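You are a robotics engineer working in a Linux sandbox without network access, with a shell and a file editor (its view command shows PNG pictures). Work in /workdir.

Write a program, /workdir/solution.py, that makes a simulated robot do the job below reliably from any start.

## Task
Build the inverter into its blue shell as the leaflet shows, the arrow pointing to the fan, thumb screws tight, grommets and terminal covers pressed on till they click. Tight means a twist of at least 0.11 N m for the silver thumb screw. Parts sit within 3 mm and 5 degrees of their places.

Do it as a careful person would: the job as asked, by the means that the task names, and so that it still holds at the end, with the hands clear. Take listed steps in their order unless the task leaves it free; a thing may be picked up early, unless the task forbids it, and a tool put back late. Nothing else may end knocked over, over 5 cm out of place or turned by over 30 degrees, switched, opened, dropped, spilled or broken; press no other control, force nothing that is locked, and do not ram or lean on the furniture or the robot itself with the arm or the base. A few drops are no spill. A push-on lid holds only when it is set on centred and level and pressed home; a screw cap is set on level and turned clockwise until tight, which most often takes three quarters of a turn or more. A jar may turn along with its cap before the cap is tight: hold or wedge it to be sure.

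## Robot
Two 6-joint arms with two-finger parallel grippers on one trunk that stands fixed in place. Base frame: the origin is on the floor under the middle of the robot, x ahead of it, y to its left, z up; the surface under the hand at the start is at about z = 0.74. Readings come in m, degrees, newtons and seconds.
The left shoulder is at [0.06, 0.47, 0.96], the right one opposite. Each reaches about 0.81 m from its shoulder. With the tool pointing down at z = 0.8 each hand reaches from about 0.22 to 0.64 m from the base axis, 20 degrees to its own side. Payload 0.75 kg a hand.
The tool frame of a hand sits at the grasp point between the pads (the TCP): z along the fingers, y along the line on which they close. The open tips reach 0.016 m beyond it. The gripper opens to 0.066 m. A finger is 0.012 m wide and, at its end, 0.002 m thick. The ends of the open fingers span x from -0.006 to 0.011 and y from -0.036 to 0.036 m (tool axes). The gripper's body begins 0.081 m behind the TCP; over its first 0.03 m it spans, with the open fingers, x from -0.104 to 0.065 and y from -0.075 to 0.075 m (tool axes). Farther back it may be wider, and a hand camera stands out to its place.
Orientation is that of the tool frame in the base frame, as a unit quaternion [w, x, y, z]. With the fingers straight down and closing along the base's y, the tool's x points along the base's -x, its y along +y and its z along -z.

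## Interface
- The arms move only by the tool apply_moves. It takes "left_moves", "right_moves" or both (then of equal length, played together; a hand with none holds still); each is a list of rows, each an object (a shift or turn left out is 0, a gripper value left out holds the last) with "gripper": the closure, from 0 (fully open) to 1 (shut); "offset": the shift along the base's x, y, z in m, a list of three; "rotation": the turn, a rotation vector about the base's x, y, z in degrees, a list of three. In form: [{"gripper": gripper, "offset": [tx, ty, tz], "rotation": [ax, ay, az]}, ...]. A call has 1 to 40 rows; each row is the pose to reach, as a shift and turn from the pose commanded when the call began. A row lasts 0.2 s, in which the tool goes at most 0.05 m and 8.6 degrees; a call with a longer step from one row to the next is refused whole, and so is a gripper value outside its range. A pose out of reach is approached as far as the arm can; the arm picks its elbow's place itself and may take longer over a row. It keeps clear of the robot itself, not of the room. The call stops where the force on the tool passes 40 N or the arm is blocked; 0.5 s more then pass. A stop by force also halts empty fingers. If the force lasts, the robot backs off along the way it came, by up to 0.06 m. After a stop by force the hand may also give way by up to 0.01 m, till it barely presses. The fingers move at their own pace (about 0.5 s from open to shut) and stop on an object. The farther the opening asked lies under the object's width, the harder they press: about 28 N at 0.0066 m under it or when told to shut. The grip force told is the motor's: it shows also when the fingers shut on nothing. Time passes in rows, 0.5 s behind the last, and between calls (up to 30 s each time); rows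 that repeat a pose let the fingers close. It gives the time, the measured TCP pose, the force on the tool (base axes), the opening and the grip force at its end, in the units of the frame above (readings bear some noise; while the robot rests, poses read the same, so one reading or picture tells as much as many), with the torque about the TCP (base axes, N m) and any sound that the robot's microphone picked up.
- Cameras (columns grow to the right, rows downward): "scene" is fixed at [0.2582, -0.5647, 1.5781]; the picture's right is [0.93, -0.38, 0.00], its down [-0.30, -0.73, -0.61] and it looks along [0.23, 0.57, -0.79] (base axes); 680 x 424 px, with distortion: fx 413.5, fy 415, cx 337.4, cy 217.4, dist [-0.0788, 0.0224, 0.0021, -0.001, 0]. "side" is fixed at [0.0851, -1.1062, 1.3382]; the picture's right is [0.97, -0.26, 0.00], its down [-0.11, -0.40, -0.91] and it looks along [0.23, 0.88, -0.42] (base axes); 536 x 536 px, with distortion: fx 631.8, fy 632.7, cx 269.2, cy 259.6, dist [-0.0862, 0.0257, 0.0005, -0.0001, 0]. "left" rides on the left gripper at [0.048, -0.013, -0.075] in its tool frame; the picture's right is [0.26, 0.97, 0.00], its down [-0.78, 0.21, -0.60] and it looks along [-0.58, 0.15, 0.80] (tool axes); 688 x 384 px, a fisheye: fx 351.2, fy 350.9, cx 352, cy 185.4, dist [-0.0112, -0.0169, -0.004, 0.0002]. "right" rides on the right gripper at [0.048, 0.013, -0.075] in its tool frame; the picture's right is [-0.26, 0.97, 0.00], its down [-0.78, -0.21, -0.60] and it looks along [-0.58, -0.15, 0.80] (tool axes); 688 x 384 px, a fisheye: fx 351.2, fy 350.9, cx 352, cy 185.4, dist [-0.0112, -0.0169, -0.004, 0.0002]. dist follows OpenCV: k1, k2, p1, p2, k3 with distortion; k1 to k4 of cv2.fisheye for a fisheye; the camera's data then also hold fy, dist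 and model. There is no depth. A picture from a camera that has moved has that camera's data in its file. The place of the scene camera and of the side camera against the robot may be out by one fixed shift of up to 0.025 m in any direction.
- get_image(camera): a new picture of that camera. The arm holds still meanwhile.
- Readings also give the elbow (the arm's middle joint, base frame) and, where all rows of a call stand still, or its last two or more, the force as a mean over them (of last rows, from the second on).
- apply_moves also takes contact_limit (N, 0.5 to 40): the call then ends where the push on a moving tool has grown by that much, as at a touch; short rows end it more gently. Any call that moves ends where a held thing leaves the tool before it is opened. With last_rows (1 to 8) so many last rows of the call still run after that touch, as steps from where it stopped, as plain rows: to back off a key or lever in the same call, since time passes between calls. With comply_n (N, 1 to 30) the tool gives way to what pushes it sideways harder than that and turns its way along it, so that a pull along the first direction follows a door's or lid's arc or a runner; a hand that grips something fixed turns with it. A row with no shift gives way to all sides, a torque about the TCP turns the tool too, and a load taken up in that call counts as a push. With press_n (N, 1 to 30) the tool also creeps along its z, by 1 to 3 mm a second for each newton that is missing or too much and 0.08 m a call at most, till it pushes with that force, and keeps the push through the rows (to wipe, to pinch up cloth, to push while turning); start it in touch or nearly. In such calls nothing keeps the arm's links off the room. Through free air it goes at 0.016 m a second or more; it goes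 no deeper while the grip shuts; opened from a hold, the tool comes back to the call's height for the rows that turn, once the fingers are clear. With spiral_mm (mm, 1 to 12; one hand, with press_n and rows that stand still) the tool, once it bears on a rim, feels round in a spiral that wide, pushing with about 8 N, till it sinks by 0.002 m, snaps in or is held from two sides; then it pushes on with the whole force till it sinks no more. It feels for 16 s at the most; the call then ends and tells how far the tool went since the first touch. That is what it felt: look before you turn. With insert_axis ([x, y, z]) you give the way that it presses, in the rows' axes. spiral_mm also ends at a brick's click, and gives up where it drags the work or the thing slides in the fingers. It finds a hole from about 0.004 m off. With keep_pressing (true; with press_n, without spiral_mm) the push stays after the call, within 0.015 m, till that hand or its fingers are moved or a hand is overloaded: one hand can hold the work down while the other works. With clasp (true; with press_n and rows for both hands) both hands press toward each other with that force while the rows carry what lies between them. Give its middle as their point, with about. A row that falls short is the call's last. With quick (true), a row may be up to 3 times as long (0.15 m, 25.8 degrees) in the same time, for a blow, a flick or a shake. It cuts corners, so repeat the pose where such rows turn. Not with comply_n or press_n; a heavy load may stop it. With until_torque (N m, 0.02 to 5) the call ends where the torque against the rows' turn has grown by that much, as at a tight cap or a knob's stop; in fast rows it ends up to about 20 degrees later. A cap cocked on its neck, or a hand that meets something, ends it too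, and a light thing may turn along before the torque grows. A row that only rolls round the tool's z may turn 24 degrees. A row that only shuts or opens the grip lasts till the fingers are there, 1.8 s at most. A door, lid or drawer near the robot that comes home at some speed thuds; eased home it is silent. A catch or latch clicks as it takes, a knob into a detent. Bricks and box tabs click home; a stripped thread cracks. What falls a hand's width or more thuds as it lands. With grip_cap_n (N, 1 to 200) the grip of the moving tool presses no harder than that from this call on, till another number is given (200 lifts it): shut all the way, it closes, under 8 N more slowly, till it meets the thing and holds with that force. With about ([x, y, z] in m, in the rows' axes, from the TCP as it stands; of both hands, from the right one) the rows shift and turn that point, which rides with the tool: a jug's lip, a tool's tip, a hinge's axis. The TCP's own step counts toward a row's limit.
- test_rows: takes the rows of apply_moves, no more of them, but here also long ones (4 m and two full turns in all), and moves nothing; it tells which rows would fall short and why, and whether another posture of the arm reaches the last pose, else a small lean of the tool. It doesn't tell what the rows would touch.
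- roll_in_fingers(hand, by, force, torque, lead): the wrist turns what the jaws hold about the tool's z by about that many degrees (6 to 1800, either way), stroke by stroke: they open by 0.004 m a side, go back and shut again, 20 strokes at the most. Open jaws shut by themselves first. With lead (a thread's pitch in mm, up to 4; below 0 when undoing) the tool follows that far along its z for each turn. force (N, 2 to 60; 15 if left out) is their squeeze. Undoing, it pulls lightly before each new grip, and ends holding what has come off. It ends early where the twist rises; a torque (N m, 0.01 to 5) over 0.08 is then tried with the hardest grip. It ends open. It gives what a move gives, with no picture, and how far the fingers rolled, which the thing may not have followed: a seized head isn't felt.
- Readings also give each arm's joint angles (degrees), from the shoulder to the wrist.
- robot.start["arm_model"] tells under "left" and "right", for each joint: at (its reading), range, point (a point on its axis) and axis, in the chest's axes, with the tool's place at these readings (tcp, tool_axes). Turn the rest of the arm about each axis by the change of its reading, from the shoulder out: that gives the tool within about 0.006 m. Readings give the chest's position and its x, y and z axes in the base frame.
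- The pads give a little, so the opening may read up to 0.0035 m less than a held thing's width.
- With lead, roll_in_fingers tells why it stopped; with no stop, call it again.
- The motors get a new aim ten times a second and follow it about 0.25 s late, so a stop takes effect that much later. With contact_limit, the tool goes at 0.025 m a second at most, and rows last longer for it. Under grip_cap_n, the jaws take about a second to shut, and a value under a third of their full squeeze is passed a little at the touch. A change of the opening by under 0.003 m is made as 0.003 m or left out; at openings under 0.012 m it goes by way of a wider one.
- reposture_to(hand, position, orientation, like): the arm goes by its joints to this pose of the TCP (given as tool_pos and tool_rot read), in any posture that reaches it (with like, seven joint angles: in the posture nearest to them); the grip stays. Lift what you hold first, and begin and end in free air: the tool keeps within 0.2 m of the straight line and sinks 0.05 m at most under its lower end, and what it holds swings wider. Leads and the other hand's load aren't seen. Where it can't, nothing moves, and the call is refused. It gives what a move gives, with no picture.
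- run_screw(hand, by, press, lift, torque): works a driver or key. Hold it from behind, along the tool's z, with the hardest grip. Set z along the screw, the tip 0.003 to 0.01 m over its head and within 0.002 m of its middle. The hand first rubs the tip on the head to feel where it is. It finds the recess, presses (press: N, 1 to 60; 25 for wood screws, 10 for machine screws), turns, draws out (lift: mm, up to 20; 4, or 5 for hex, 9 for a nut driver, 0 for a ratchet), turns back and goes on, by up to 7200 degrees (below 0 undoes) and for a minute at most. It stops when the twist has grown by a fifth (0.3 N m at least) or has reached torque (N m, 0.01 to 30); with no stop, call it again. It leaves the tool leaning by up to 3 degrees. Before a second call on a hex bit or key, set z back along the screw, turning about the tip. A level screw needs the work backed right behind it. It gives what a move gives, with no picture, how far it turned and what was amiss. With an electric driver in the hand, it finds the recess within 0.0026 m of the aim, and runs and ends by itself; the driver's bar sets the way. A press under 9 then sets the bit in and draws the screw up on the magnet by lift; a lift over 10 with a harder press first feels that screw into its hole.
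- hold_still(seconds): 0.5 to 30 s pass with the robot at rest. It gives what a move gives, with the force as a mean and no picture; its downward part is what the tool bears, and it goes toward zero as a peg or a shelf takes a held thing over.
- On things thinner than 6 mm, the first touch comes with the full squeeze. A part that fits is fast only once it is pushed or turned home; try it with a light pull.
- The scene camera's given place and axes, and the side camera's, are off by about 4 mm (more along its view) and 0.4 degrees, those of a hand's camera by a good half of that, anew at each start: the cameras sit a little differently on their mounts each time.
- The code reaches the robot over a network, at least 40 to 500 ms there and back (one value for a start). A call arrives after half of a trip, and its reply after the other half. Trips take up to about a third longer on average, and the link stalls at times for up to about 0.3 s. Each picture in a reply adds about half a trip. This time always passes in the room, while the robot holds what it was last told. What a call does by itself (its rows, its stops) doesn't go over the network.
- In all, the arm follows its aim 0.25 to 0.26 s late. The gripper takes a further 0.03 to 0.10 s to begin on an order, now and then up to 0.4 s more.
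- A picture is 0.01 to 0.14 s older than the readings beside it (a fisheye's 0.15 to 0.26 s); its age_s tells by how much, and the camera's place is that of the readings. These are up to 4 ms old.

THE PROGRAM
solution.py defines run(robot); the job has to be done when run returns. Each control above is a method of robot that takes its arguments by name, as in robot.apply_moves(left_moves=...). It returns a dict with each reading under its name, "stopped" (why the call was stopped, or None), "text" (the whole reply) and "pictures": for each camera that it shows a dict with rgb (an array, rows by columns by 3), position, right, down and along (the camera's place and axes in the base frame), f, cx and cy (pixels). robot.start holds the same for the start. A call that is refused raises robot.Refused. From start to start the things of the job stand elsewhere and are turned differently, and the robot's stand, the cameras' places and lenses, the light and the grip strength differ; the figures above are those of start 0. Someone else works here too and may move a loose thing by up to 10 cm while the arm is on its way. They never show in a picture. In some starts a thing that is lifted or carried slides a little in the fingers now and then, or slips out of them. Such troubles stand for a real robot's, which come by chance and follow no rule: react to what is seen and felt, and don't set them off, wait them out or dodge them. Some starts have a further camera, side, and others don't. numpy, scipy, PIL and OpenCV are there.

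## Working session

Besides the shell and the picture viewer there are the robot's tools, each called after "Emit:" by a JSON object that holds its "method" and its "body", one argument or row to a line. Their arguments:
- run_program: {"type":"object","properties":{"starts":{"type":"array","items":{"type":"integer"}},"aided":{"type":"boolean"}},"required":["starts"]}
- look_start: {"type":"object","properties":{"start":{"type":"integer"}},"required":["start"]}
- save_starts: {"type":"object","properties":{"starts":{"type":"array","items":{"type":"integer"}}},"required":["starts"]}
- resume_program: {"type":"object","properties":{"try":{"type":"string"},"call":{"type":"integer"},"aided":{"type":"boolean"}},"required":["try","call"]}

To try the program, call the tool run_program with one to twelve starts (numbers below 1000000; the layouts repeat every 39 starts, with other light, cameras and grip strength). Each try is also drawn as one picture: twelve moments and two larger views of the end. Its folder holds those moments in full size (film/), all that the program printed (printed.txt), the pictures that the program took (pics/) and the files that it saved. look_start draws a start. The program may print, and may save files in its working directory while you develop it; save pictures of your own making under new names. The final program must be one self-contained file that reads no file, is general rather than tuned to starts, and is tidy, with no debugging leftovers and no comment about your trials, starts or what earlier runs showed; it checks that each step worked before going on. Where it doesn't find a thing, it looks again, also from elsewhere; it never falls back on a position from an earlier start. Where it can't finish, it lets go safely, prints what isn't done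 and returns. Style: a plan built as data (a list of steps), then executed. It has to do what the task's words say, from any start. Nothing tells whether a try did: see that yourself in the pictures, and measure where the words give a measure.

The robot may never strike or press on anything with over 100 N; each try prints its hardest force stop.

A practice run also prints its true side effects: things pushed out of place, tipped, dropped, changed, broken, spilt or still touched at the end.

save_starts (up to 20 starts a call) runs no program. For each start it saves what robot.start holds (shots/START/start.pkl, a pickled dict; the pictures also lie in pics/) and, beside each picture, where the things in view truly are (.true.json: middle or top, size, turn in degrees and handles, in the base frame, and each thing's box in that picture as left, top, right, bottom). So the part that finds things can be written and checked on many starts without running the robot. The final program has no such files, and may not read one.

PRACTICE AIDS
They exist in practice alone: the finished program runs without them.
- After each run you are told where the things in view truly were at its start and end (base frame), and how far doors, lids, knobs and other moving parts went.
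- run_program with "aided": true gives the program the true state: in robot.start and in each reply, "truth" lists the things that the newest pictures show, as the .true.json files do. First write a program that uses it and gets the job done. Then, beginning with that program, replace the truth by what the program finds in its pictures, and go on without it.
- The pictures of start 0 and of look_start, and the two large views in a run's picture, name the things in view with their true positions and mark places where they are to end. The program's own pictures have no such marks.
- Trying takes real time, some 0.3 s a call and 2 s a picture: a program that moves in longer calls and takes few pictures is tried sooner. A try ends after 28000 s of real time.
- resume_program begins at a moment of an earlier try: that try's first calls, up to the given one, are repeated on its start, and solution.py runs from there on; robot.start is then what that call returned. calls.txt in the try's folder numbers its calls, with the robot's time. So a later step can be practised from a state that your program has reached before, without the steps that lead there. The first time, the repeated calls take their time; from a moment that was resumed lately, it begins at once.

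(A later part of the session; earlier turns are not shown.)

```bash
cd /workdir && cat src/p_plan.py src/q_run.py src/f_arm.py; cat tb.sh ln.sh
```

```text
# ---------------------------------------------------------------- the job

@dataclass(eq=False)
class Step:
    """Fill each of the `seats` (poses in the lower shell's frame) with a part of a kind.

    `put` gets the held part into its seat; `secure` makes it fast and checks it.
    `host` is the part that it fits to; `slants` limits the grasp's tilt; it `hides` a part that may have strayed meanwhile;
    `finish` is a grasp that has to be within reach in the seat afterwards. Just before the step, the case may be `light` enough
    to be lifted; `unsteady` is the cost of moving it then, for what lies loose on it.
    """
    text: str
    kind: Kind
    seats: list
    entry: Entry
    put: callable
    secure: callable
    host: Kind = LOWER
    slants: tuple = (-90, 90)
    hides: Kind = None
    finish: Grasp = None
    light: bool = False
    unsteady: float = 0

    @cached_property
    def fitting(self):
        """For each seat: the part's poses in it and the grasps that have room there, with the cost of their crowding."""
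        ways = {id(seat): [(at, k, crowding(grasp, roomy(self.kind, at), built_before(self.kind), self.kind.rise * at[:3, 2]))
                           for at in self.kind.alike(seat)[:self.kind.sides:1 + self.kind.small] for k, grasp in enumerate(self.kind.grasps)
                           if self.slants[0] <= slant(grasp) <= self.slants[1] and (at @ grasp.T)[2, 2] < -0.35] for seat in self.seats}
        return {key: [way for way in found if np.isfinite(way[2])] for key, found in ways.items()}


BOARD_SEAT = shift(z=0.0068)
FAN_SEAT, OUTLET_SEAT = shift(-0.1124, 0, 0.003) @ turn(Z, -90), shift(0.1124, 0, 0.003) @ turn(Z, 90)
END_ENTRY = Entry((0.0266,), 0.04, np.eye(4), (0.35, 0.7, 1.2, 1.5, 0.6, 0.8))
SCREW_ENTRY = Entry((0.0087,), 0.02, shift(z=-0.0175), (0.3, 0.3, 1.2, 1.5, 1.5, 9), ((1, 0.8), (1.5, 1.1), (2, 1.5)),
                    hole=Face(2.6, -7.6, hole=True), depth=0.004, give=0)
COVER_ENTRY = Entry((0.0155,), 0.025, shift(z=-0.0095), (0.4, 0.4, 1.2, 1.5, 1.5, 9), depth=0.008, level=True)
PLAN = [
    Step("press the grommets into the flanges", GROMMET, [shift(a * 0.07, b * 0.061, 0.0128) for a, b in CORNERS],
         Entry((0.0084,), 0.03, shift(z=-0.0127), (0.5, 0.5, 1.2, 2, 2, 9), depth=0.005), push_on, press_home,
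         slants=(-30, 30), light=True),
    Step("lay the liner in the lower shell", LINER, [shift(z=0.003)],
         Entry((0.008,), 0.06, np.eye(4), (0.6, 0.8, 1.2, 1.5, 1, 0.8)), lay_liner, check_liner, light=True),
    Step("set the circuit board on the liner", BOARD, [BOARD_SEAT],
         Entry((0.023, 0.003), 0.045, np.eye(4), (0.5, 0.7, 1.2, 1, 0.6, 0.5)), set_in, check_fit, light=True),
    Step("lay the thermal pad on the heat sink", PAD, [BOARD_SEAT @ shift(-0.022, 0.0298, 0.049)],
         Entry((0.0,), 0.03, np.eye(4), (0.7, 0.6, 1.2, 2, 1.5, 1.2)), set_in, check_fit, host=BOARD),
    Step("slide the fan end in at the arrow's head", FAN, [FAN_SEAT], END_ENTRY, slide_in, check_fit, unsteady=20),
    Step("slide the outlet end in", OUTLET, [OUTLET_SEAT], END_ENTRY, slide_in, check_fit, unsteady=20),
    Step("put the upper shell on", UPPER, [UPPER_SEAT],
         Entry((0.029, 0), 0.03, np.eye(4), (0.45, 0.35, 1.2, 1, 0.5, 0.25)), set_in, true_lid, hides=PAD, unsteady=20),
    Step("screw the thumb screws tight", SCREW, [UPPER_SEAT @ shift(a * 0.101, b * 0.0375, 0.0385) for a, b in CORNERS],
         SCREW_ENTRY, stand_screw, tighten, slants=(0, 55), finish=TWIRL, unsteady=15),
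] + [
    Step("press the %s on" % kind.name, kind, [FAN_SEAT @ shift(x, -0.0185, 0.042) @ turn(X, 90)], COVER_ENTRY, push_on, press_home,
         host=FAN) for kind, x in ((RED_COVER, 0.0271), (BLACK_COVER, -0.0271))
]


def put_back(cell, arm):
    """Put down the part that a hand holds at the easiest site, or else where it was taken from."""
    leg, thing = arm.leg, arm.load
    relay = Relay(cell, [thing], resting_sites(cell, [thing], at_once=True), grasps=[leg.grasp._replace(T=inv(thing.T))])
    origin = Site(leg.pick, 0, cell.bench, RACK_ENTRY, thing.rest or thing.kind.rests[0])
    for way in itertools.chain(relay.outlets(arm), [leg._replace(site=origin, place=leg.pick)]):
        with suppress(Trouble):
            put_down(cell, anchored(way))
        if arm.load is None:
            return
    arm.drop()


def clear_away(cell):
    """Get both hands empty and out of the way, as far as that can be done."""
    for arm in cell.arms:
        with suppress(Trouble, cell.robot.Refused):
            if arm.load:
                put_back(cell, arm)
        with suppress(Trouble, cell.robot.Refused):
            arm.busy = arm.load is not None
            cell.park(arm)


def find_lost(cell, step, sought):
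    """Look for all that is lost; for what the step can do without, only once."""
    for thing in cell.things:
        needed = thing.kind in (step.kind, LOWER)
        if thing.lost and thing.kind not in HOLDERS and (needed or thing not in sought) and not seek(cell, thing):
            sought.append(thing)
            if needed:
                raise Trouble("the %s is nowhere to be seen" % thing.name)


def carry_out(cell, stances, steps):
    """Do the first of the steps. After a trouble the hands are cleared and the rest of the step is planned anew."""
    step, case, berth, troubles, sought = steps[0], cell.one(LOWER), None, 0, []
    while berth or free_seats(cell, step):
        if step.hides and loose(cell, step.hides):
            carry_out(cell, stances, [other for other in PLAN if other.kind is step.hides] + steps)
        try:
            if troubles and not case.lost:
                with suppress(Trouble):
                    locate_case(cell)
            find_lost(cell, step, sought)
            if not (berth and berth.seated()):
                if not (step.hides and cell.one(step.kind).parent is case):
                    stand_case(cell, stances, steps)
                    for thing in cell.all(step.hides):
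                        review(cell, thing)
                berth = Berth(cell, fetch(cell, step))
                step.put(berth)
            step.secure(berth)
            berth = None
        except (Trouble, cell.robot.Refused) as trouble:
            troubles += 1
            if troubles > 8 + 2 * len(step.seats):
                raise
            print("Trying again to %s: %s." % (step.text, trouble))
            if isinstance(trouble, NoWay):
                stances.barred.append((step, case.pose))
            elif cell.attempt:
                cell.attempt[0].spoilt.append(cell.attempt[1])
            clear_away(cell)
            cell.attempt = None
    for arm in cell.arms:
        arm.spoilt.clear()


def run(robot):
    cell, steps = Cell(robot), list(PLAN)
    try:
        calibrate(cell)
        survey(cell)
        stances = Stances(cell)
        while steps:
            carry_out(cell, stances, steps)
            print("Done:", steps.pop(0).text)
    except (Trouble, robot.Refused) as trouble:
        print("Giving up: %s." % trouble)
    clear_away(cell)
    for step in steps:
        print("Not done:", step.text)


# ---------------------------------------------------------------- the arms

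UPPER_ARM, FOREARM, WRIST = np.hypot(0.3, 0.06), 0.3, 0.2
CROOK = np.degrees(np.arctan2(0.06, 0.3))
JOINT_RANGE = np.array([[-60, -90, 14, -150, 8, -163], [120, 68.5, 165, 150, 118, 163]])
POINTING_DOWN = turn(Y, 180)


class Chain:
    """The geometry of one arm. Joints are in degrees: waist, shoulder, elbow, forearm roll, pitch, roll."""

    def __init__(self, side):
        self.sense = 1 if side == "right" else -1
        self.shoulder = np.array([0.06, -0.47 * self.sense, 0.96])

    def links(self, q):
        """The frames just after each joint, and last the tool's."""
        frames = [pose(self.shoulder) @ turn(Z, self.sense * q[0])]
        for length, axis, angle in ((0, Y, q[1] + CROOK), (UPPER_ARM, Y, q[2] - CROOK), (FOREARM, Z, self.sense * q[3]),
                                    (0, Y, q[4]), (0, Z, self.sense * q[5]), (WRIST, Z, 0)):
            frames.append(frames[-1] @ shift(z=length) @ turn(axis, angle))
        return frames

    def forward(self, q):
        return self.links(q)[-1]

    def jacobian(self, q):
        """The tool's shift (m) and turn (radians) in base axes for each degree of each joint."""
        *frames, tool = self.links(q)
        axes = np.array([T[:3, 1] if k in (1, 2, 4) else self.sense * T[:3, 2] for k, T in enumerate(frames)])
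        arms = tool[:3, 3] - np.array([T[:3, 3] for T in frames])
        return np.radians(np.c_[np.cross(axes, arms), axes].T)

    def inverse(self, T):
        """The joints for a pose, or for each of many; NaN where it is out of reach."""
        x, y, z = np.moveaxis(T[..., :3, 3] - WRIST * T[..., :3, 2] - self.shoulder, -1, 0)
        span = np.sqrt(x * x + y * y + z * z)
        span = np.where((span > 0.1) & (span < UPPER_ARM + FOREARM), span, np.nan)
        waist = np.arctan2(y, x)
        lean = np.arctan2(np.hypot(x, y), z) - np.arccos((UPPER_ARM ** 2 + span ** 2 - FOREARM ** 2) / (2 * UPPER_ARM * span))
        bend = np.pi - np.arccos((UPPER_ARM ** 2 + FOREARM ** 2 - span ** 2) / (2 * UPPER_ARM * FOREARM))
        rx, ry, rz = np.moveaxis(T[..., :3, :3], (-2, -1), (0, 1))
        rx, ry = np.cos(waist) * rx + np.sin(waist) * ry, np.cos(waist) * ry - np.sin(waist) * rx
        rx, rz = np.cos(lean + bend) * rx - np.sin(lean + bend) * rz, np.cos(lean + bend) * rz + np.sin(lean + bend) * rx
        q = np.degrees(np.stack([self.sense * waist, lean, bend, self.sense * np.arctan2(ry[2], rx[2]),
                                 np.arccos(np.clip(rz[2], -1, 1)), self.sense * np.arctan2(rz[1], -rz[0])], -1))
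        q += (0, -CROOK, CROOK, 0, 0, 0)
        return np.where(((q >= JOINT_RANGE[0]) & (q <= JOINT_RANGE[1])).all(axis=-1, keepdims=True), q, np.nan)


def lag(chain, q):
    """By how many degrees weight leaves each joint off its aim, and by how many friction holds it back."""
    _, shoulder, elbow, wrist, _, _, tool = (np.hypot(*(T[:2, 3] - chain.shoulder[:2])) for T in chain.links(q))
    upper, fore, hand = elbow - shoulder, wrist - elbow, tool - wrist
    return (np.array([0, 0.27 + 3.15 * upper + 2.25 * fore + 0.6 * hand, 1.3 * fore - 0.1, 0, 0, 0]),
            np.array([0.19, 0.6 + 1.7 * upper + 0.95 * fore + 0.6 * hand, 0.38 + 0.35 * fore, 0.29, 0.32, 0.27]))
#!/bin/bash
# tb.sh RUN : troubles per start
for d in /workdir/runs/$1_start*; do echo "## $(basename $d) $(grep STEP $d/log.txt | awk '{printf "%s:%s ", substr($2,1,3), $NF}')"
grep -nE "TROUBLE|FAILED" $d/log.txt | grep -v "torque grew\|no place to look" | sed -E "s/: the force on the tool.*one/ F/; s/; the commanded pose is now the measured one//; s/ < _run_code.*//" | sed -E "s/ +TROUBLE \(['\"](the |there is )?/ /; s/['\"],\) @ / @/; s/(play|steer|glide|carry_out|run|__enter__|<module>)( < |$)//g; s/ < /</g" | cut -c1-${W:-105} | awk '{k=$0; sub(/^[0-9]+:/,"",k); if(k==p){printf " +%s",substr($0,1,index($0,":")-1)}else{printf "\n%s",$0}; p=k} END{print ""}' | grep .; done
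#!/bin/bash
# ln.sh RUN_startS from to : terse log by line numbers
sed -n "$2,$3p" runs/$1/log.txt | grep -v "${V:-^ o\|^ s \|CHECKP\|plan$\|  match\|  fit\|  search}" | sed -E 's/ +/ /g; s/\[ /[/g; s/\. / /g; s/\.\]/]/g; s/ c=[0-9]+ cpu=[0-9]+//; s/== t=/@/; s/ < (carry_out|run|<module>).*//; s/: the force on the tool.*one//; s/; the commanded pose is now the measured one//; s/\.0 t/ t/g; s/the thumb screw//; s/-0 /0 /g; s/TRUEOFF/TO/' | cut -c1-${W:-170} | grep -v "${X:-^$}"
```

```bash
cd /workdir && cat src/e_parts.py | sed -n 150,274p; cat exp/hook.py
```

```text
# ---------------------------------------------------------------- how things may rest and be held

Rest = namedtuple("Rest", "T lying turns rise lean")  # turns: yaws worth trying; rise, lean: doubt in mm, degrees
Grasp = namedtuple("Grasp", "T width opening cost weight", defaults=[0])  # T: the tool's pose on the part; width (0: unknown), opening in mm
PINCH = np.array([4, 0, 16]) * MM  # the middle of the fingertips' ends, in the tool frame
TILTS = (0, 15, -15, 30, -30)


@dataclass(eq=False)
class Kind:
    """A sort of thing. It is put down in its first rest; a match counts from the score `sure`, a fit from the cover `least`.

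    It looks the same from `sides` sides about its z, and with `faces` = 2 also upside down.
    `marks` (some places, their half width, their paint) tell one end from the other where the outline does not.
    `face` is all that can be trusted of a shiny thing seen end on, whose sides mirror what is round it.
    `fallen` are further rests, into which it gets only once it has been handled.
    """
    name: str
    shape: Shape
    rests: list
    sure: float
    grasps: list = ()
    count: int = 1
    sides: int = 1
    faces: int = 1
    marks: tuple = None
    pokes: list = ()
    least: float = 0.4
    face: Face = None
    fallen: tuple = ()

    @property
    def small(self):
        return self.shape.radius < 0.02

    @property
    def rise(self):
        """How far it is lifted straight up before it may go another way."""
        return 0.014 if self.small else 0.028

    @cached_property
    def rough_grasps(self):
        """Grasps across a round thing that lies on its side, in any direction. They are only good for putting it elsewhere."""
        grasps = []
        for angle, aside in itertools.product(range(0, 360, 15), (0, 3, -3)):
            closing, across = turn(Z, angle)[:3, :2].T
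            centre = 0 if abs(closing[1]) < 0.75 else -self.shape.middle[2] / MM
            grasps += pinches(centre * Y + aside * across, (closing,), 0, 5, (0, 25, -25, 42, -42, 55, -55),
                              self.shape.radius * 1.7 / MM + abs(centre) + 2, abs(aside) / 6, True)
        return [g._replace(T=turn(X, -90) @ g.T) for g in grasps]

    def alike(self, T, lying=False):
        """The poses in which it looks as it does in T. A round thing that lies is held by its level diameter only."""
        return np.vstack([spins(T @ turn(X, 180 * k), 2 if lying and self.small else self.sides) for k in range(self.faces)])


def resting(tip, height, turns, rise=0.3, lean=0.15):
    return Rest(shift(z=height * MM) @ turn(X, tip), 30 < tip < 150, turns, rise, lean)


def pinches(point, closings, width, depth, tilts=TILTS, spare=12, cost=0.0, shallow=False):
    """Grasps of a spot `width` mm across, at tilts about the closing line, the fingertips `depth` mm past the spot.

    With `shallow`, no corner of a tilted fingertip goes deeper than that.
    """
    grasps = []
    for y, tilt in itertools.product(closings, tilts):
        past = (depth - 5 * abs(np.sin(np.radians(tilt)))) / np.cos(np.radians(tilt)) if shallow else depth
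        T = pose(np.array(point) * MM, np.c_[np.cross(y, -Z), y, -Z]) @ turn(Y, tilt) @ pose(past * MM * Z - PINCH)
        grasps.append(Grasp(T, width, min(width + spare, FINGER_TRAVEL), cost))
    return grasps


def lifting(weight, grasps):
    """Grasps that have to bear a weight (kg) which counts."""
    return [g._replace(weight=weight) for g in grasps]


def pokes(top, tilts):
    """Poses in which the shut fingertips bear on the middle of a round part's end, `top` mm up its z."""
    ways = [turn(X, 180) @ turn(axis, tilt) for tilt in tilts for axis in (X, Y) if (axis is Y or 0 < tilt <= 60)]
    return [Grasp(shift(z=top * MM) @ R @ pose(np.sign(R[2, :3].round(3)) * (5, 1.8, 0) * MM - PINCH), 0, 0, 0) for R in ways]


def plate_pinches(y, width, height):
    return [g for tilt in range(-40, 41, 10) for g in pinches((0, y, height), (Y, -Y), width, 0, (tilt,), 14, (tilt / 40) ** 4)]


def wall_pinches(x, y, cost):
    return pinches((x, y, 29.6), (Y, -Y), 3, 17, cost=cost)


TWIRL = Grasp(turn(X, 180) @ shift(-0.0013, 0, -0.0108), 14.8, 28, 0)  # a thumb screw from above, on the axis of the wrist
LOWER = Kind("lower shell", lower_shell(), [resting(0, 0, 44)], 0.35,
             lifting(0.27, wall_pinches(0, 44.5, 0) + wall_pinches(0, -44.5, 0) + wall_pinches(-27, -44.5, 0.3) + wall_pinches(36, 44.5, 0.5)),
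             marks=([(-20, -60, 8.6)], 14, "yellow"))
UPPER = Kind("upper shell", upper_shell(), [resting(0, 0, 44)], 0.35,
             lifting(0.1, [g for tilt in TILTS for g in pinches((0, 0, 42), (Y,), 41.6, 8, (tilt,), 14, (min(tilt, 0) / 25) ** 2)]), sides=2)
BOARD = Kind("circuit board", circuit_board(), [resting(0, 0, 36)], 0.1,
             lifting(0.2, pinches((-22.5, -3.2, 47.4), (X, -X), 43.7, 17)), least=0.25)
LINER = Kind("liner", liner(), [resting(0, 0, 36, 6, 0.5), resting(0, 16, 36, 6, 0.5)], 0.4,
             [g for x in (0, -30, 30) for tilt in (0, 15, -15)
              for g in pinches((x, 33.6, 4), (Y, -Y), 0.8, 3.5, (tilt,), 11, abs(x) / 60 + abs(tilt) / 10, True)], sides=2)
PAD = Kind("thermal pad", pad(),
           [resting(0, 1.5, 24, 3, 6), resting(0, 17.5, 24, 2, 3), resting(45, 11, 24, 3, 12), resting(80, 13, 24, 3, 12)], 0.25,
           pinches((0, 0, 1.5), (Y,), 20, 3.4, shallow=True)
           + pinches((0, 0, 0), (X,), 60, 1.2, TILTS + (45, -45), cost=1.0, shallow=True)
           + pinches((0, 0, 0), (X,), 60, 2, (60, -60, 75, -75, 90, -90), cost=2.0), sides=2, faces=2)
FAN = Kind("fan end", fan_end(), [resting(0, 3, 24, 1, 2)], 0.35, plate_pinches(6.1, 16.6, 30), least=0.3)
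OUTLET = Kind("outlet end", outlet_end(), [resting(0, 3, 24, 1, 2)], 0.3, plate_pinches(6.55, 24.1, 32), least=0.3,
              fallen=(resting(-16.8, 0.3, 24, 0.5, 2),))
GROMMET = Kind("grommet", grommet(), [resting(0, 12.7, 1, 2.5, 1), resting(80, 7.5, 16, 1.5, 15)], 0.3,
               pinches((0, 0, 0), (X,), 15, 3, TILTS + (45, -45, 60, -60, 80, -80, 110, -110, 135, -135), 10), count=4, sides=24,
               pokes=pokes(4.3, (0, 20, -20, 35, -35)), fallen=(resting(180, 4.3, 1),))
SCREW = Kind("thumb screw", screw(), [resting(90, 7.4, 24, 0.3, 1), resting(0, 21, 1, 0.7, 4), resting(90, 21.4, 24, 0.5, 5)], 0.42,
             pinches((0, 0, 0), (X,), 14.8, 3, (20, 35, -35, 45, -45, 55, -55, 70, -70, 90, -90, 110, -110, 125, -125, 140, -140), 10)
             + pinches((0, 0, 0), (X,), 14.8, 3, (0,), 10, cost=0.8),
             count=4, sides=24, least=0.3, face=Face(7.15, 4.5))
RED_COVER, BLACK_COVER = (Kind(paint + " cover", cover(paint), [resting(0, 9.5, 1), resting(90, 9.4, 12)], 0.4,
                               pinches((0, 0, 1), (X,), 18.8, 3, (0, 20, -20, 35, -35, 45, -45, 50, -50, 55, -55, 80, -80)), sides=24,
                               pokes=pokes(9.5, (20, -20, 40, -40, 60, -60)), face=Face(9.3, 9.5))
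                          for paint in ("red", "black"))
STRIP = Kind("strip", strip(), [resting(0, 0, 72)], 0.3, marks=([(x, 0, 14) for x, _ in STRIP_HOLES[:4]], 5, "wood"))
RACK = Kind("rack", rack(), [resting(0, 0, 36)], 0.1)
STAND = Kind("stand", stand(), [resting(0, 0, 36)], 0.1)
import pickle,time as _time,traceback,glob,sys
np.set_printoptions(linewidth=200,precision=1,suppress=True)
SIX=np.array([1e3,1e3,1e3,57.3,57.3,57.3])
NOTE=['']; COUNT=[0]; LOG=open('log.txt','w'); CALLS={'n':0,'t':0,'truth':[]}; KEEP=True; CELL=[None]
def say(*a): print(*a,file=LOG); LOG.flush()
def note(*a): NOTE[0]=' '.join(str(x) for x in a); say(f'== t={CALLS["t"]:.0f} c={CALLS["n"]} cpu={_time.process_time():.0f}',NOTE[0])
def short(t): return {'lower shell':'low','upper shell':'up','circuit board':'board','thermal pad':'pad','fan end':'fan','outlet end':'out','grommet':'gro','thumb screw':'scr','red cover':'red','black cover':'blk'}.get(t.name,t.name)+(str(CELL[0].all(t.kind).index(t)) if t.kind.count>1 else '')
def true_near(t):
    key=t.name.split()[-1] if t.kind in(BOARD,PAD,SCREW,RED_COVER,BLACK_COVER) else t.name.split()[0]
    c=[x for x in CALLS['truth'] if key in x['name']]
    if not c: return ''
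    x=min(c,key=lambda x:norm(np.array(x['centre'])-t.middle)); return f"true{(np.array(x['centre'])*1e3).round()} y{x['yaw']} t{x['tilt']}"
def true_off(t):
    key=t.name.split()[-1] if t.kind in(BOARD,PAD,SCREW,RED_COVER,BLACK_COVER) else t.name.split()[0]
    c=[x for x in CALLS['truth'] if key in x['name']]; L=[x for x in CALLS['truth'] if 'lower' in x['name']]
    if not c or not L or t.seat is None: return true_near(t)
    x=min(c,key=lambda x:norm(np.array(x['centre'])-t.middle)); L=L[0]
    d=apply(turn(Z,-L['yaw']),np.subtract(x['centre'],L['centre']))+LOWER.shape.middle-apply(t.seat,t.shape.middle)
    return f"TRUEOFF{d*1e3} y{(x['yaw']-L['yaw']+45)%90-45:.0f} t{x['tilt']}"
def where(t): return f'{short(t)}{(t.middle*1e3).round()} y{heading(t.pose[:3,0]):.0f} t{angle_between(t.pose[:3,2],Z):.0f}' if not t.lost else short(t)+' lost'
class Spy:
    def __init__(s,robot): s.r=robot; s.start=robot.start; s.Refused=robot.Refused
    def __getattr__(s,name):
        def call(**k):
            try: r=getattr(s.r,name)(**k)
            except s.Refused as e: say('   !! REFUSED',name,e); CALLS['n']+=1; raise
            CALLS['n']+=1; CALLS['t']=r.get('time',CALLS['t'])
            if CALLS['t']>LIMIT: raise SystemError('time limit')
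            if name=='get_image': CALLS['truth']=r.get('truth',[])
            extra=[l for l in r['text'].split('\n') if l and not l.startswith(('time','left_','right_','left joints','right joints','chest','stops so far','truth'))]
            if extra and name!='get_image': say('   !!',r.get('time'),' | '.join(extra)[:300])
            return r
        return call
def _overlay(view,items,scale=1.5):
    im=cv2.resize((255*(view.rgb[:,:,::-1]/255.)**.75).astype(np.uint8),None,fx=scale,fy=scale,interpolation=cv2.INTER_CUBIC)
    for shape,T,col in items:
        Tc=inv(view.T)@T; P=apply(Tc,shape.samples[shape.outline(inv(Tc)[:3,3]),:3]); uv=((view.pixels(P[P[:,2]>.01])+.5)*scale).astype(int)
        uv=uv[(uv>=0).all(1)&(uv<im.shape[1::-1]).all(1)]; im[uv[:,1],uv[:,0]]=col
    return im
def around(owner,name):
    def deco(f):
        old=getattr(owner,name) if owner else globals()[name]
        new=lambda *a,**k: f(old,*a,**k)
        setattr(owner,name,new) if owner else globals().__setitem__(name,new)
    return deco
@around(Cell,'observe')
def _(old,self,arm,*a,**k):
    before={t:t.pose for t in self.things}; tool=arm.tool.pose
    v=old(self,arm,*a,**k); COUNT[0]+=1; v.n=COUNT[0]
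    def mv(t): return norm((apply(inv(arm.tool.pose)@t.pose,t.shape.middle)-apply(inv(tool)@before[t],t.shape.middle)))*1e3
    say(f' o{COUNT[0]} {arm.side[0]} '+' '.join(f'{short(t)}:{f.cover:.2f}/{mv(t):.1f}' for t,f in v.fits.items())+' | '+' '.join(f'{short(t)}:{f.cover:.2f}({f.seen})' for t,f in v.missed.items() if f.seen>12))
    pickle.dump(dict(T=v.T,M=arm.camera.T,gap=arm.gap,side=arm.side,things=[(t.name,t.pose) for t in self.things],fits=[self.things.index(t) for t in v.fits],missed=[self.things.index(t) for t in v.missed],note=NOTE[0],time=CALLS['t'],tool=arm.tool.pose,load=arm.load and self.things.index(arm.load),pic=CALLS['pic'],greys=arm.greys,truth=CALLS['truth'],bounds=[([o.corners*1e3 for o in sh.solids],T) for sh,T in self.bounds]),open(f'o{COUNT[0]:03d}.pkl','wb'))
    return v
@around(Arm,'take')
def _(old,self,picture): CALLS['pic']=dict(picture,rgb=cv2.imencode('.png',picture['rgb'],[16,1])[1]); return old(self,picture)
N=[0]; NUD=open('nudges.txt','w'); STE=open('steers.txt','w')
@around(Arm,'settle')
def _(old,self,goal,spot,*a,**k):
    N[0]=0; r=old(self,goal,spot,*a,**k); say(f' s n={N[0]} left={r:.2f}',-twist(inv(self.tool.pose@spot)@goal)*SIX); return r
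@around(Arm,'nudge')
def _(old,self,step):
    q=self.q; old(self,step); N[0]+=1; NUD.write(' '.join(f'{x:.3f}' for x in np.r_[N[0],step,self.q-q,self.bias,self.drag])+'\n'); NUD.flush()
@around(Arm,'steer')
def _(old,self,path,gap=None,free=True):
    q=self.q; b=self.bias.copy(); d=self.drag.copy(); old(self,path,gap,free); late=path[-1]-([q]+list(path))[len(path)//2]
    if free: STE.write(self.side+' '+(short(self.load) if self.load else '-')+' '+' '.join(f'{x:.3f}' for x in np.r_[path[-1],late,self.q-path[-1],b,d])+'\n'); STE.flush()
def _trouble(self,*a):
    Exception.__init__(self,*a); say('   TROUBLE',a,'@',' < '.join(f.name for f in traceback.extract_stack()[-2:-14:-1] if f.name not in('_','<lambda>')))
Trouble.__init__=_trouble
@around(None,'search')
def _(old,views,kind,*a):
    r=old(views,kind,*a); say('  search',kind.name,' '.join(f'{m.score:.2f}/{m.gain*1e6:.0f}@{m.T[0,3]:.3f},{m.T[1,3]:.3f}' for m in r)); return r
@around(None,'inspect')
def _(old,cell,thing,kind,spot,level):
    note('inspect',thing.name,spot*1e3,level); old(cell,thing,kind,spot,level); say('  ->',where(thing),true_near(thing))
@around(None,'oriented')
def _(old,views,thing,T):
    say('  match',thing.name,round(sys._getframe(2).f_locals['found'].score,2)); return old(views,thing,T)
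@around(None,'locate_case')
def _(old,cell):
    c=cell.one(LOWER); w=where(c); old(cell); say('  located',w,'->',where(c),true_near(c))
@around(Cell,'measure_in')
def _(old,self,view,things,*a):
    old(self,view,things,*a)
    if sys._getframe(2).f_code.co_name=='inspect': say('  fit',[round(f.cover,2) for f in view.fits.values()],[round(f.cover,2) for f in view.missed.values()])
@around(None,'close_in')
def _(old,cell,leg):
    a=leg.arm; note('take',where(leg.thing),a.side,'tilt',slant(leg.grasp),'w',leg.grasp.width,'q',a.joints_for(leg.pick@leg.grasp.T)); old(cell,leg)
    say('  shut',f'{a.gap:.1f}',twist(inv(leg.thing.pose@leg.grasp.T@TIPS)@a.tool.pose@TIPS)*SIX,where(leg.thing),true_near(leg.thing))
@around(None,'lift')
def _(old,cell,leg):
    old(cell,leg); say('  inhand',f'{leg.arm.gap:.1f}',twist(leg.grasp.T@leg.thing.T)*SIX)
@around(Berth,'approach')
def _(old,self):
    note('bring',short(self.thing),'to','seat' if self.site.seat is not None else 'bench' if self.host is self.cell.bench else 'strip',(self.host.pose@self.place)[:3,3]*1e3,'q',self.arm.joints_for(self.goal(0))); old(self)
def _state(b,tag): say(f'  {tag}',b.off*SIX,'F',b.arm.force,f'gap {b.arm.gap:.1f}')
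@around(Berth,'aim')
def _(old,self):
    p=self.place; old(self); t=self.thing
    say('  aim',twist(inv(p)@self.place)[:2]*1e3,'inhand',twist(self.arm.leg.grasp.T@t.T)*SIX,where(t),true_near(t))
@around(Berth,'enter')
def _(old,self,h): old(self,h); _state(self,f'entered {h}')
@around(Berth,'sink')
def _(old,self,h): r=old(self,h); _state(self,f'sunk {r}'); return r
@around(None,'press')
def _(old,b,home,point,most,*a):
    arm=b.arm; play=arm.play; row=[]
    def spy(*a,**k):
        try: play(*a,**k)
        finally: row.append(f'{arm.force@b.axis:.0f}/{norm(arm.force):.0f}:{1e3*b.axis@(apply(arm.tool.pose,point)-apply(home,point)):.1f}')
    arm.play=spy
    try: return old(b,home,point,most,*a)
    finally: del arm.play; say('  press',most,' '.join(row),b.clicked)
@around(None,'poke')
def _(old,b): note('poke',short(b.thing)); old(b)
@around(Berth,'seen')
def _(old,self):
    r=old(self); say('  result',short(self.thing),r,self.off*SIX,true_off(self.thing)); return r
@around(None,'wind')
def _(old,arm,angle,*a):
    q5=arm.q[5]; T0=arm.tool.pose; r=old(arm,angle,*a); say(f'  wind {angle:.0f}',r,f'got {abs(arm.q[5]-q5):.0f} gap {arm.gap:.1f} moved',(arm.tool.pose-T0)[:3,3]*1e3); return r
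@around(None,'bears_twist')
def _(old,arm): r=old(arm); say('  bears',r); return r
@around(None,'review')
def _(old,cell,thing):
    if thing.berth: note('review',short(thing)); old(cell,thing)
@around(None,'retilt')
def _(old,cell,leg): note('retilt',slant(leg.opener),'->',slant(leg.grasp)); old(cell,leg)
@around(None,'put_back')
def _(old,cell,arm): note('put back',short(arm.load),twist(arm.leg.grasp.T@arm.load.T)*SIX); old(cell,arm)
@around(None,'take_head')
def _(old,b,angle): r=old(b,angle); say('  head',b.off[:3]*1e3,true_off(b.thing)); return r
@around(Berth,'rub')
def _(old,self,*a): h=self.off[2]*1e3; old(self,*a); _state(self,f'rub {a[0]} from {h:.1f}')
@around(None,'slide')
def _(old,cell,move):
    note('slide to',move.leg.place[:2,3],round(heading(move.leg.place[:3,0])),len(move.sweep)); old(cell,move); say('  slid',where(move.leg.thing),true_near(move.leg.thing))
@around(None,'seek')
def _(old,cell,thing): note('seek',short(thing)); r=old(cell,thing); say('  sought',where(thing),true_near(thing)); return r
# ---- checkpoints
def _names():
    K=[k for k in globals().values() if isinstance(k,Kind)]; return {k.name:k for k in K},[s for st in PLAN for s in st.seats]
def checkpoint(cell):
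    K,seats=_names(); F=cell.belief.frames
    if any(a.load for a in cell.arms): return
    d=dict(P=cell.belief.P,bounds=[([o.corners*1e3 for o in sh.solids],T,sh.spacing*1e3) for sh,T in cell.bounds],count=COUNT[0],skip=MINE,n=CALLS['n'],time=CALLS['t'],
      frames=[(f.T,F.index(f.parent) if f.parent else None) for f in F],
      things=[(t.name,next((i for i,r in enumerate([*t.kind.rests,*t.kind.fallen]) if r is t.rest),None),next((i for i,s in enumerate(seats) if s is t.seat),None),t.watched,t.haunts) for t in cell.things],
      arms=[(a.joints.offset,a.q,a.aim,a.aim_known,a.bias,a.drag,a.greys) for a in cell.arms])
    pickle.dump(d,open(f'ck{CALLS["n"]:04d}.pkl','wb')); say('CHECKPOINT',CALLS['n'],CALLS['t'])
def restore(cell,d):
    K,seats=_names()
    for name,r,s,w,ls in d['things']:
        t=cell.add(K[name]); t.rest=None if r is None else [*t.kind.rests,*t.kind.fallen][r]; t.seat=None if s is None else seats[s]; t.watched=w; t.haunts=ls
    F=cell.belief.frames
    for f,(T,p) in zip(F,d['frames']): f.T=T; f.parent=None if p is None else F[p]
    for a,x in zip(cell.arms,d['arms']): a.joints.offset,a.joints.q,a.aim,a.aim_known,a.bias,a.drag,a.greys=x
    up=cell.one(UPPER)
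    if up.seat is not None: up.T=up.seat@shift(x=twist(inv(up.seat)@up.T)[0]); up.watched=False; cell.one(LOWER).shape=joined([cell.one(LOWER),up])
    cell.belief.P=d['P']; cell.bounds=[(Shape([Solid(o,'any') for o in sh],sp),T) for sh,T,sp in d['bounds']]; COUNT[0]=d['count']; CALLS['n']=d['n']
@around(None,'stand_case')
def _(old,cell,*a): checkpoint(cell); note('plan'); old(cell,*a)
@around(None,'fetch')
def _(old,cell,step): checkpoint(cell); return old(cell,step)
RESUME=[None]
@around(None,'calibrate')
def _(old,cell):
    CELL[0]=cell
    if not RESUME[0]: old(cell)
@around(None,'survey')
def _(old,cell):
    if RESUME[0]: return restore(cell,RESUME[0])
    old(cell); note('surveyed',' '.join(where(t) for t in cell.things))
SKIP=eval(open('/workdir/exp/skip.txt').read())
@around(None,'carry_out')
def _(old,cell,stances,steps):
    name=steps[0].kind.name
    if name in MINE: return
    if name+'/2' in MINE: steps[0].seats=steps[0].seats[1:3]; steps[0].__dict__.pop('fitting',None)
    TROUBLES[0]=0
    try: old(cell,stances,steps)
    except (Trouble,Enough,cell.robot.Refused) as e: print('FAILED',name,e); say('FAILED',name,e); TROUBLES[0]=-9; clear_away(cell)
    say('STEP',name,f'{CALLS["t"]:.0f}')
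class Enough(Exception): pass
TROUBLES=[0]
@around(None,'clear_away')
def _(old,cell):
    TROUBLES[0]+=1
    if TROUBLES[0]>5 and sys._getframe(2).f_code.co_name=='carry_out': raise Enough('enough')
    old(cell)
_print=print
def print(*a,**k):
    if k or not str(a[0]).startswith(('Done','Trying')): _print(*a,**k)
MINE=[]; LIMIT=4600
@around(None,'run')
def _(old,robot):
    if robot.start['time']>0:
        for f in sorted(glob.glob('/workdir/runs/*/ck*.pkl'))[::-1]:
            d=pickle.load(open(f,'rb'))
            if all(np.abs(np.delete(robot.start[s+'_joint angles'],2)-x[1]).max()<.6 for s,x in zip(('left','right'),d['arms'])) and abs(d['time']-robot.start['time'])<3: RESUME[0]=d; say('resumed',f); break
        else: print('no checkpoint',robot.start['time']); return
        robot.start['pictures']=pickle.load(open('/workdir/shots/0/start.pkl','rb'))['pictures']
    else:
        for s,names in SKIP.items():
            if norm(np.subtract(pickle.load(open(f'/workdir/shots/{s}/start.pkl','rb'))['left_tool_pos'],robot.start['left_tool_pos']))<1e-3: MINE.extend(names)
    if RESUME[0]: MINE.extend(RESUME[0].get('skip',[]))
    try:
        old(Spy(robot)); CALLS['truth']=robot.get_image(camera='scene').get('truth',[])
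        for t in CELL[0].things:
            if t.seat is not None: say('FINAL',short(t),true_off(t))
    except Exception: say(traceback.format_exc()); print(traceback.format_exc()[-300:])
    import resource; note('end rss',resource.getrusage(0).ru_maxrss//1024)
@around(None,'find_bore')
def _(old,view,hole,expected):
    r=old(view,hole,expected); e=apply(inv(hole),view.T[:3,3]); say('  bore',r[:2]*1e3,'expected',apply(inv(hole),expected)[:2]*1e3,f'a{angle_between(e,Z):.0f} d{norm(e)*1e3:.0f}'); return r
@around(Berth,'touch_down')
def _(old,self):
    T=self.thing.T; old(self); say('  touch',twist(inv(T)@self.thing.T)[:3]*1e3,where(self.thing),true_near(self.thing))
```

```bash
cd /workdir && W=135 ./tb.sh 048
```

```text
## 048_start117 gro:636 lin:935 cir:1085 the:1140 fan:1216 out:1305 upp:1411 thu:2818 red:2903 bla:2989 
253: liner has left the fingers @check_load<approach<lay_liner< +289
313: liner has left the fingers @check_load<lift<pick<fetch<
349: liner has left the fingers @check_load<approach<lay_liner< +385
683: right hand was stopped in row 4 (right hand): the held thing left the tool @draw_back<tighten<
700: right hand was stopped in row 10 (right hand): the held thing left the tool @go<travel<look_at<locate_case<
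702: case is not where it was @locate_case<
726: hole for the thumb screw is not to be seen @aim<work_in<stand_screw<
759: case is not where it was @approach<stand_screw<
## 048_start118 gro:711 lin:760 cir:820 the:925 fan:987 out:1085 upp:1169 thu:2261 red:2352 bla:2444 
## 048_start119 gro:853 lin:905 cir:977 the:1108 fan:1173 out:1262 upp:1374 thu:2492 red:2574 bla:2660 
156: left hand was stopped in row 6 (left hand): the held thing left the tool @go<travel<approach<insert<put_down<shift_part
411: thermal pad does not sit right @check_fit<
## 048_start120 gro:685 lin:732 cir:799 the:902 fan:965 out:1028 upp:1130 thu:2157 red:2425 bla:2425 
810: left hand was kept back by the robot's own limits @press<push_on<
813: left hand was kept back by the robot's own limits @grip<steadied<__exit__<push_on<
829: right hand was kept back by the robot's own limits @spy<push<press<poke<press_home<
832: right hand was kept back by the robot's own limits @draw_back<poke<press_home<
834: right hand has no free way @route<go<park<clear_away<
835: right hand has no free way @route<go<park<travel<look_at<locate_case<
848: right hand was kept back by the robot's own limits @spy<push<press<poke<press_home<
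851: right hand was kept back by the robot's own limits @draw_back<poke<press_home<
861:FAILED red cover enough
885:FAILED black cover enough
## 048_start122 gro:702 lin:750 cir:830 the:1032 fan:1094 out:1156 upp:1260 thu:2175 red:2289 bla:2366 
478: upper shell lies otherwise than it seemed @close_in<pick<fetch<
## 048_start124 gro:722 lin:777 cir:835 the:1161 fan:1218 out:1268 upp:1438 thu:2737 red:2833 bla:2915 
361: left hand was stopped in row 1 (left hand) F @grip<close_in<pick<fetch<
369: thermal pad lies otherwise than it seemed @close_in<pick<shift_part<fetch<
425: thermal pad does not sit right @check_fit<
507: right hand was stopped in row 5 (right hand): the held thing left the tool @lift<pick<fetch
535: right hand was stopped in row 5 (right hand): the held thing left the tool @go<travel<approach<insert<set_in<
709: thumb screw is nowhere to be seen @put_down<shift_part<fetch<
## 048_start125 gro:779 lin:826 cir:907 the:1075 fan:1139 out:1235 upp:1323 thu:2050 red:2144 bla:2244 
253: left hand was kept back by the robot's own limits @nudge<settle<close_in<pick<fetch
621: fingers did not shut on the thumb screw as they should @close_in<pick<fetch< +631
639: thumb screw lies otherwise than it seemed @close_in<pick<fetch< +648 +657
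674: thumb screw has turned in the fingers @aim<work_in<stand_screw<
675:FAILED thumb screw enough
## 048_start126 gro:902 lin:965 cir:1041 the:1148 fan:1214 out:1281 upp:1368 thu:2504 red:2618 bla:2717 
## 048_start128 gro:699 lin:749 cir:819 the:874 fan:941 out:1036 upp:1189 thu:2370 red:2456 bla:2575 
600: thumb screw is not where it was @sight<close_in<pick<shift_part<fetch<
## 048_start129 gro:1113 lin:1186 cir:1269 the:1482 fan:1554 out:2094 upp:2185 thu:3619 red:3708 bla:3801 
514: left hand was stopped in row 13 (left hand): the held thing left the tool @go<travel<approach<insert<set_in<
623: outlet end does not go in @work_in<insert<slide_in<
626: a place is out of the right arm's reach @reach<travel<approach<insert<put_down<put_back<clear_away
695: outlet end does not sit right @check_fit<
703: outlet end is not where it was @sight<close_in<pick<fetch<
877: right hand was stopped in row 6 (right hand): the held thing left the tool @wind<tighten<
881: fingers did not shut on the thumb screw @take_head<tighten<
885: thumb screw is not in its hole @tighten<
954: thumb screw is nowhere to be seen @find_lost< +1007 +1056
1228: no way to bring the thumb screw @fetch<
1229:FAILED thumb screw enough
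## 048_start131 gro:1176 lin:1287 cir:1358 the:1486 fan:1562 out:1628 upp:1714 thu:3074 red:3251 bla:3344 
171: grommet is nowhere to be seen @find_lost<
844: no way to bring the thumb screw @fetch< +861 +877
1024: case is not where it was @approach<push_on<
1071: right hand was kept back by the robot's own limits @spy<push<press<push_on<
1074: left hand was kept back by the robot's own limits @draw_back<steadied<__exit__<push_on<
## 048_start133 gro:1098 lin:1144 cir:1201 the:1484 fan:1540 out:1614 upp:1709 thu:2694 red:2784 bla:2882 
240: no way to bring the grommet @fetch< +262 +284
395: grommet is nowhere to be seen @find_lost<
427: no way to bring the grommet @fetch< +449
450:FAILED grommet enough
```

```bash
cd /workdir && W=260 ./ln.sh 048_start117 655 705; sed -n 1,150p src/e_parts.py | grep -n "def upper_shell" -A22; grep -n "UPPER_SEAT\s*=\|FIN_GRASPS\s*=" -A3 src/*.py
```

```text
 head [0.1 -0.2 2.6] TO[-0.1 0.3 3.6] y14 t0
 wind 280 False got 279 gap 13.3 moved [-2.3 0.8 0.4]
 head [0.1 -0.3 2.2] TO[-0.1 0.3 3.6] y10 t0
 wind 279 False got 279 gap 13.7 moved [-1.9 0.4 0.4]
 head [0.1 -0.3 1.7] TO[0.9 0.3 2.6] y2 t0
 wind 280 False got 280 gap 13.3 moved [-2.3 0.8 0.5]
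 head [0.1 -0.5 1.2] TO[-0.1 0.3 2.6] y-11 t0
 wind 279 False got 279 gap 13.3 moved [-3.1 0.9 -0.2]
 head [0 -0.4 0.7] TO[-0.1 0.3 1.6] y-17 t0
 !! 1620.5 stopped in row 12 (right hand): the torque grew by the amount asked
 TROUBLE ('the right hand was stopped in row 12 (right hand): the torque grew by the amount asked',) @ play < wind < tighten
 wind 280 True got 239 gap 13.3 moved [-3.3 0 0.7]
 head [0 -0.2 0.2] TO[-0.2 1.3 1.6] y25 t0
 !! 1674.9 fingers rolled: 0.0 | strokes: 2 | stopped: the twist at the wrist rose to the torque asked for
 bears True
 !! 1677.9 stopped in row 4 (right hand): the held thing left the tool
 TROUBLE ('the right hand was stopped in row 4 (right hand): the held thing left the tool',) @ play < steer < glide < draw_back < tighten
 located low[405 19 776] y87 t0 -> low[405 20 777] y87 t0 true[409 23 769] y87 t0
 head [0 -0.2 -0.1] TO[-0.1 0.3 1.6] y13 t0
 !! 1714.1 stopped in row 2 (right hand): the torque grew by the amount asked
 TROUBLE ('the right hand was stopped in row 2 (right hand): the torque grew by the amount asked',) @ play < wind < tighten
 wind 280 True got 3 gap 13.3 moved [-0.5 0 -0.2]
 head [0.2 -0.5 0.1] TO[-0.1 0.3 1.6] y22 t0
 !! 1769.6 fingers rolled: 25.0 | strokes: 2 | stopped: the twist at the wrist rose to the torque asked for
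 bears True
 !! 1777.5 stopped in row 10 (right hand): the held thing left the tool
 TROUBLE ('the right hand was stopped in row 10 (right hand): the held thing left the tool',) @ play < steer < go < travel < look_at < locate_case
 TROUBLE ('the case is not where it was',) @ locate_case
@1781 seek low
58:def upper_shell():
59-    solids = [box((-118, 118), (-46, 46), (28.9, 30.9), "blue")]
60-    solids += [box((-118, 118), (a * 43, a * 46), (0, 28.9), "blue") for a in (1, -1)]
61-    solids += [box((-73, 73), (y - 0.8, y + 0.8), (30.9, 42), "blue") for y in (-20, -12, -4, 4, 12, 20)]
62-    solids += [lathe((a * 101, b * 37.5, 0), [(30.9, 2.6), (31, 2.6)], "any", sides=12) for a, b in CORNERS]
63-    return Shape(solids, 2.0)
64-
65-
66-def fan_end():
67-    """Origin in the middle of the plate's lower edge; +y is inward, the red terminal at +x."""
68-    solids = [box((-42.5, 42.5), (-1, 1), (0, 55), "black"), box((-19.4, 19.4), (1, 14.4), (5, 42.3), "black"),
69-              lathe((0, 0, 22), [(-2.2, 18), (-1, 18)], "any", axis=1, sides=12, drawn=False)]
70-    for x, paint in ((27.1, "red"), (-27.1, "black")):
71-        solids += [lathe((x, 0, 42), [(-1, 7.1), (-22.5, 6.8), (-24, 5.3)], paint, axis=1, sides=16, crease=60),
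72-                   lathe((x, 0, 42), [(1, 4.3), (8.8, 4.3)], "brass", axis=1, sides=8, crease=60)]
73-    return Shape(solids, 1.5)
74-
75-
76-def outlet_end():
77-    """Origin in the middle of the plate's lower edge; +y is inward."""
78-    return Shape([box((-42.5, 42.5), (-1, 1), (0, 55), "black"), box((-33.1, 20.1), (-5.5, -1), (2.7, 49.1), "black"),
79-                  box((-30.8, -9.4), (1, 18.6), (5.3, 45.9), "black"), box((-3.7, 17.6), (1, 18.6), (5.3, 45.9), "black"),
80-                  box((22.6, 30), (-4.4, -1), (28.5, 45.4), "red"), box((22.1, 30.5), (1, 5.9), (28.5, 45.4), "black")], 1.5)
src/m_stance.py:6:UPPER_SEAT = shift(z=0.03)
src/m_stance.py:7:FIN_GRASPS = [g._replace(T=UPPER_SEAT @ g.T) for x in (0, -45, 45)
src/m_stance.py-8-              for g in pinches((x, 0, 42), (Y, -Y), 41.6, 8, (0, 22, -22, 42, -42), 14, abs(x) / 150)]
src/m_stance.py-9-WALL_GRASPS = [g for x, y in ((-27, -44.5), (36, 44.5), (42, 44.5))
src/m_stance.py-10-               for g in pinches((x, y, 29.6), (Y, -Y), 3, 12, (0, 22, -22, 42, -42), cost=abs(x) / 150)]
```

```bash
cd /workdir && cat /tmp/roll.py; ls exp; grep -h "rolled\|rose to" runs/048_start*/log.txt | sed -E 's/^ +!! [0-9.]+ //' | sed -E 's/[0-9.]+/N/g' | sort | uniq -c | sort -rn | head
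```

```text
import glob,re,collections
C=collections.Counter()
for d in sorted(glob.glob('runs/04[4-8]_start*')):
    L=[l.split() for l in open(d+'/calls.txt') if l[0].isdigit()]
    log=open(d+'/log.txt').read()
    out=[]
    for a,b in zip(L,L[1:]):
        if b[-1]=='roll_in_fingers':
            m=re.search(r'!! %s (.*)'%re.escape(b[1]),log); t=m[1] if m else ''
            out.append('%.0f:%s%s'%(float(b[1])-float(a[1]),'/'.join(re.findall(r'(?:rolled|strokes): (\d+)',t)),'' if 'rose to the torque' in t else 'x'))
    print(d[5:],' '.join(out))
aid.py
body.py
common.py
dead.py
e1.py
e2.py
e3.py
e4.py
e5.py
e6.py
e7.py
e8.py
fine.py
heavy.py
hook.py
jit.py
old_arm.py
prop.py
s1.py
short.py
skip.txt
t1.py
t_until.py
views.py
     46 fingers rolled: N | strokes: N | stopped: the twist at the wrist rose to the torque asked for
      3 fingers rolled: N | strokes: N
```

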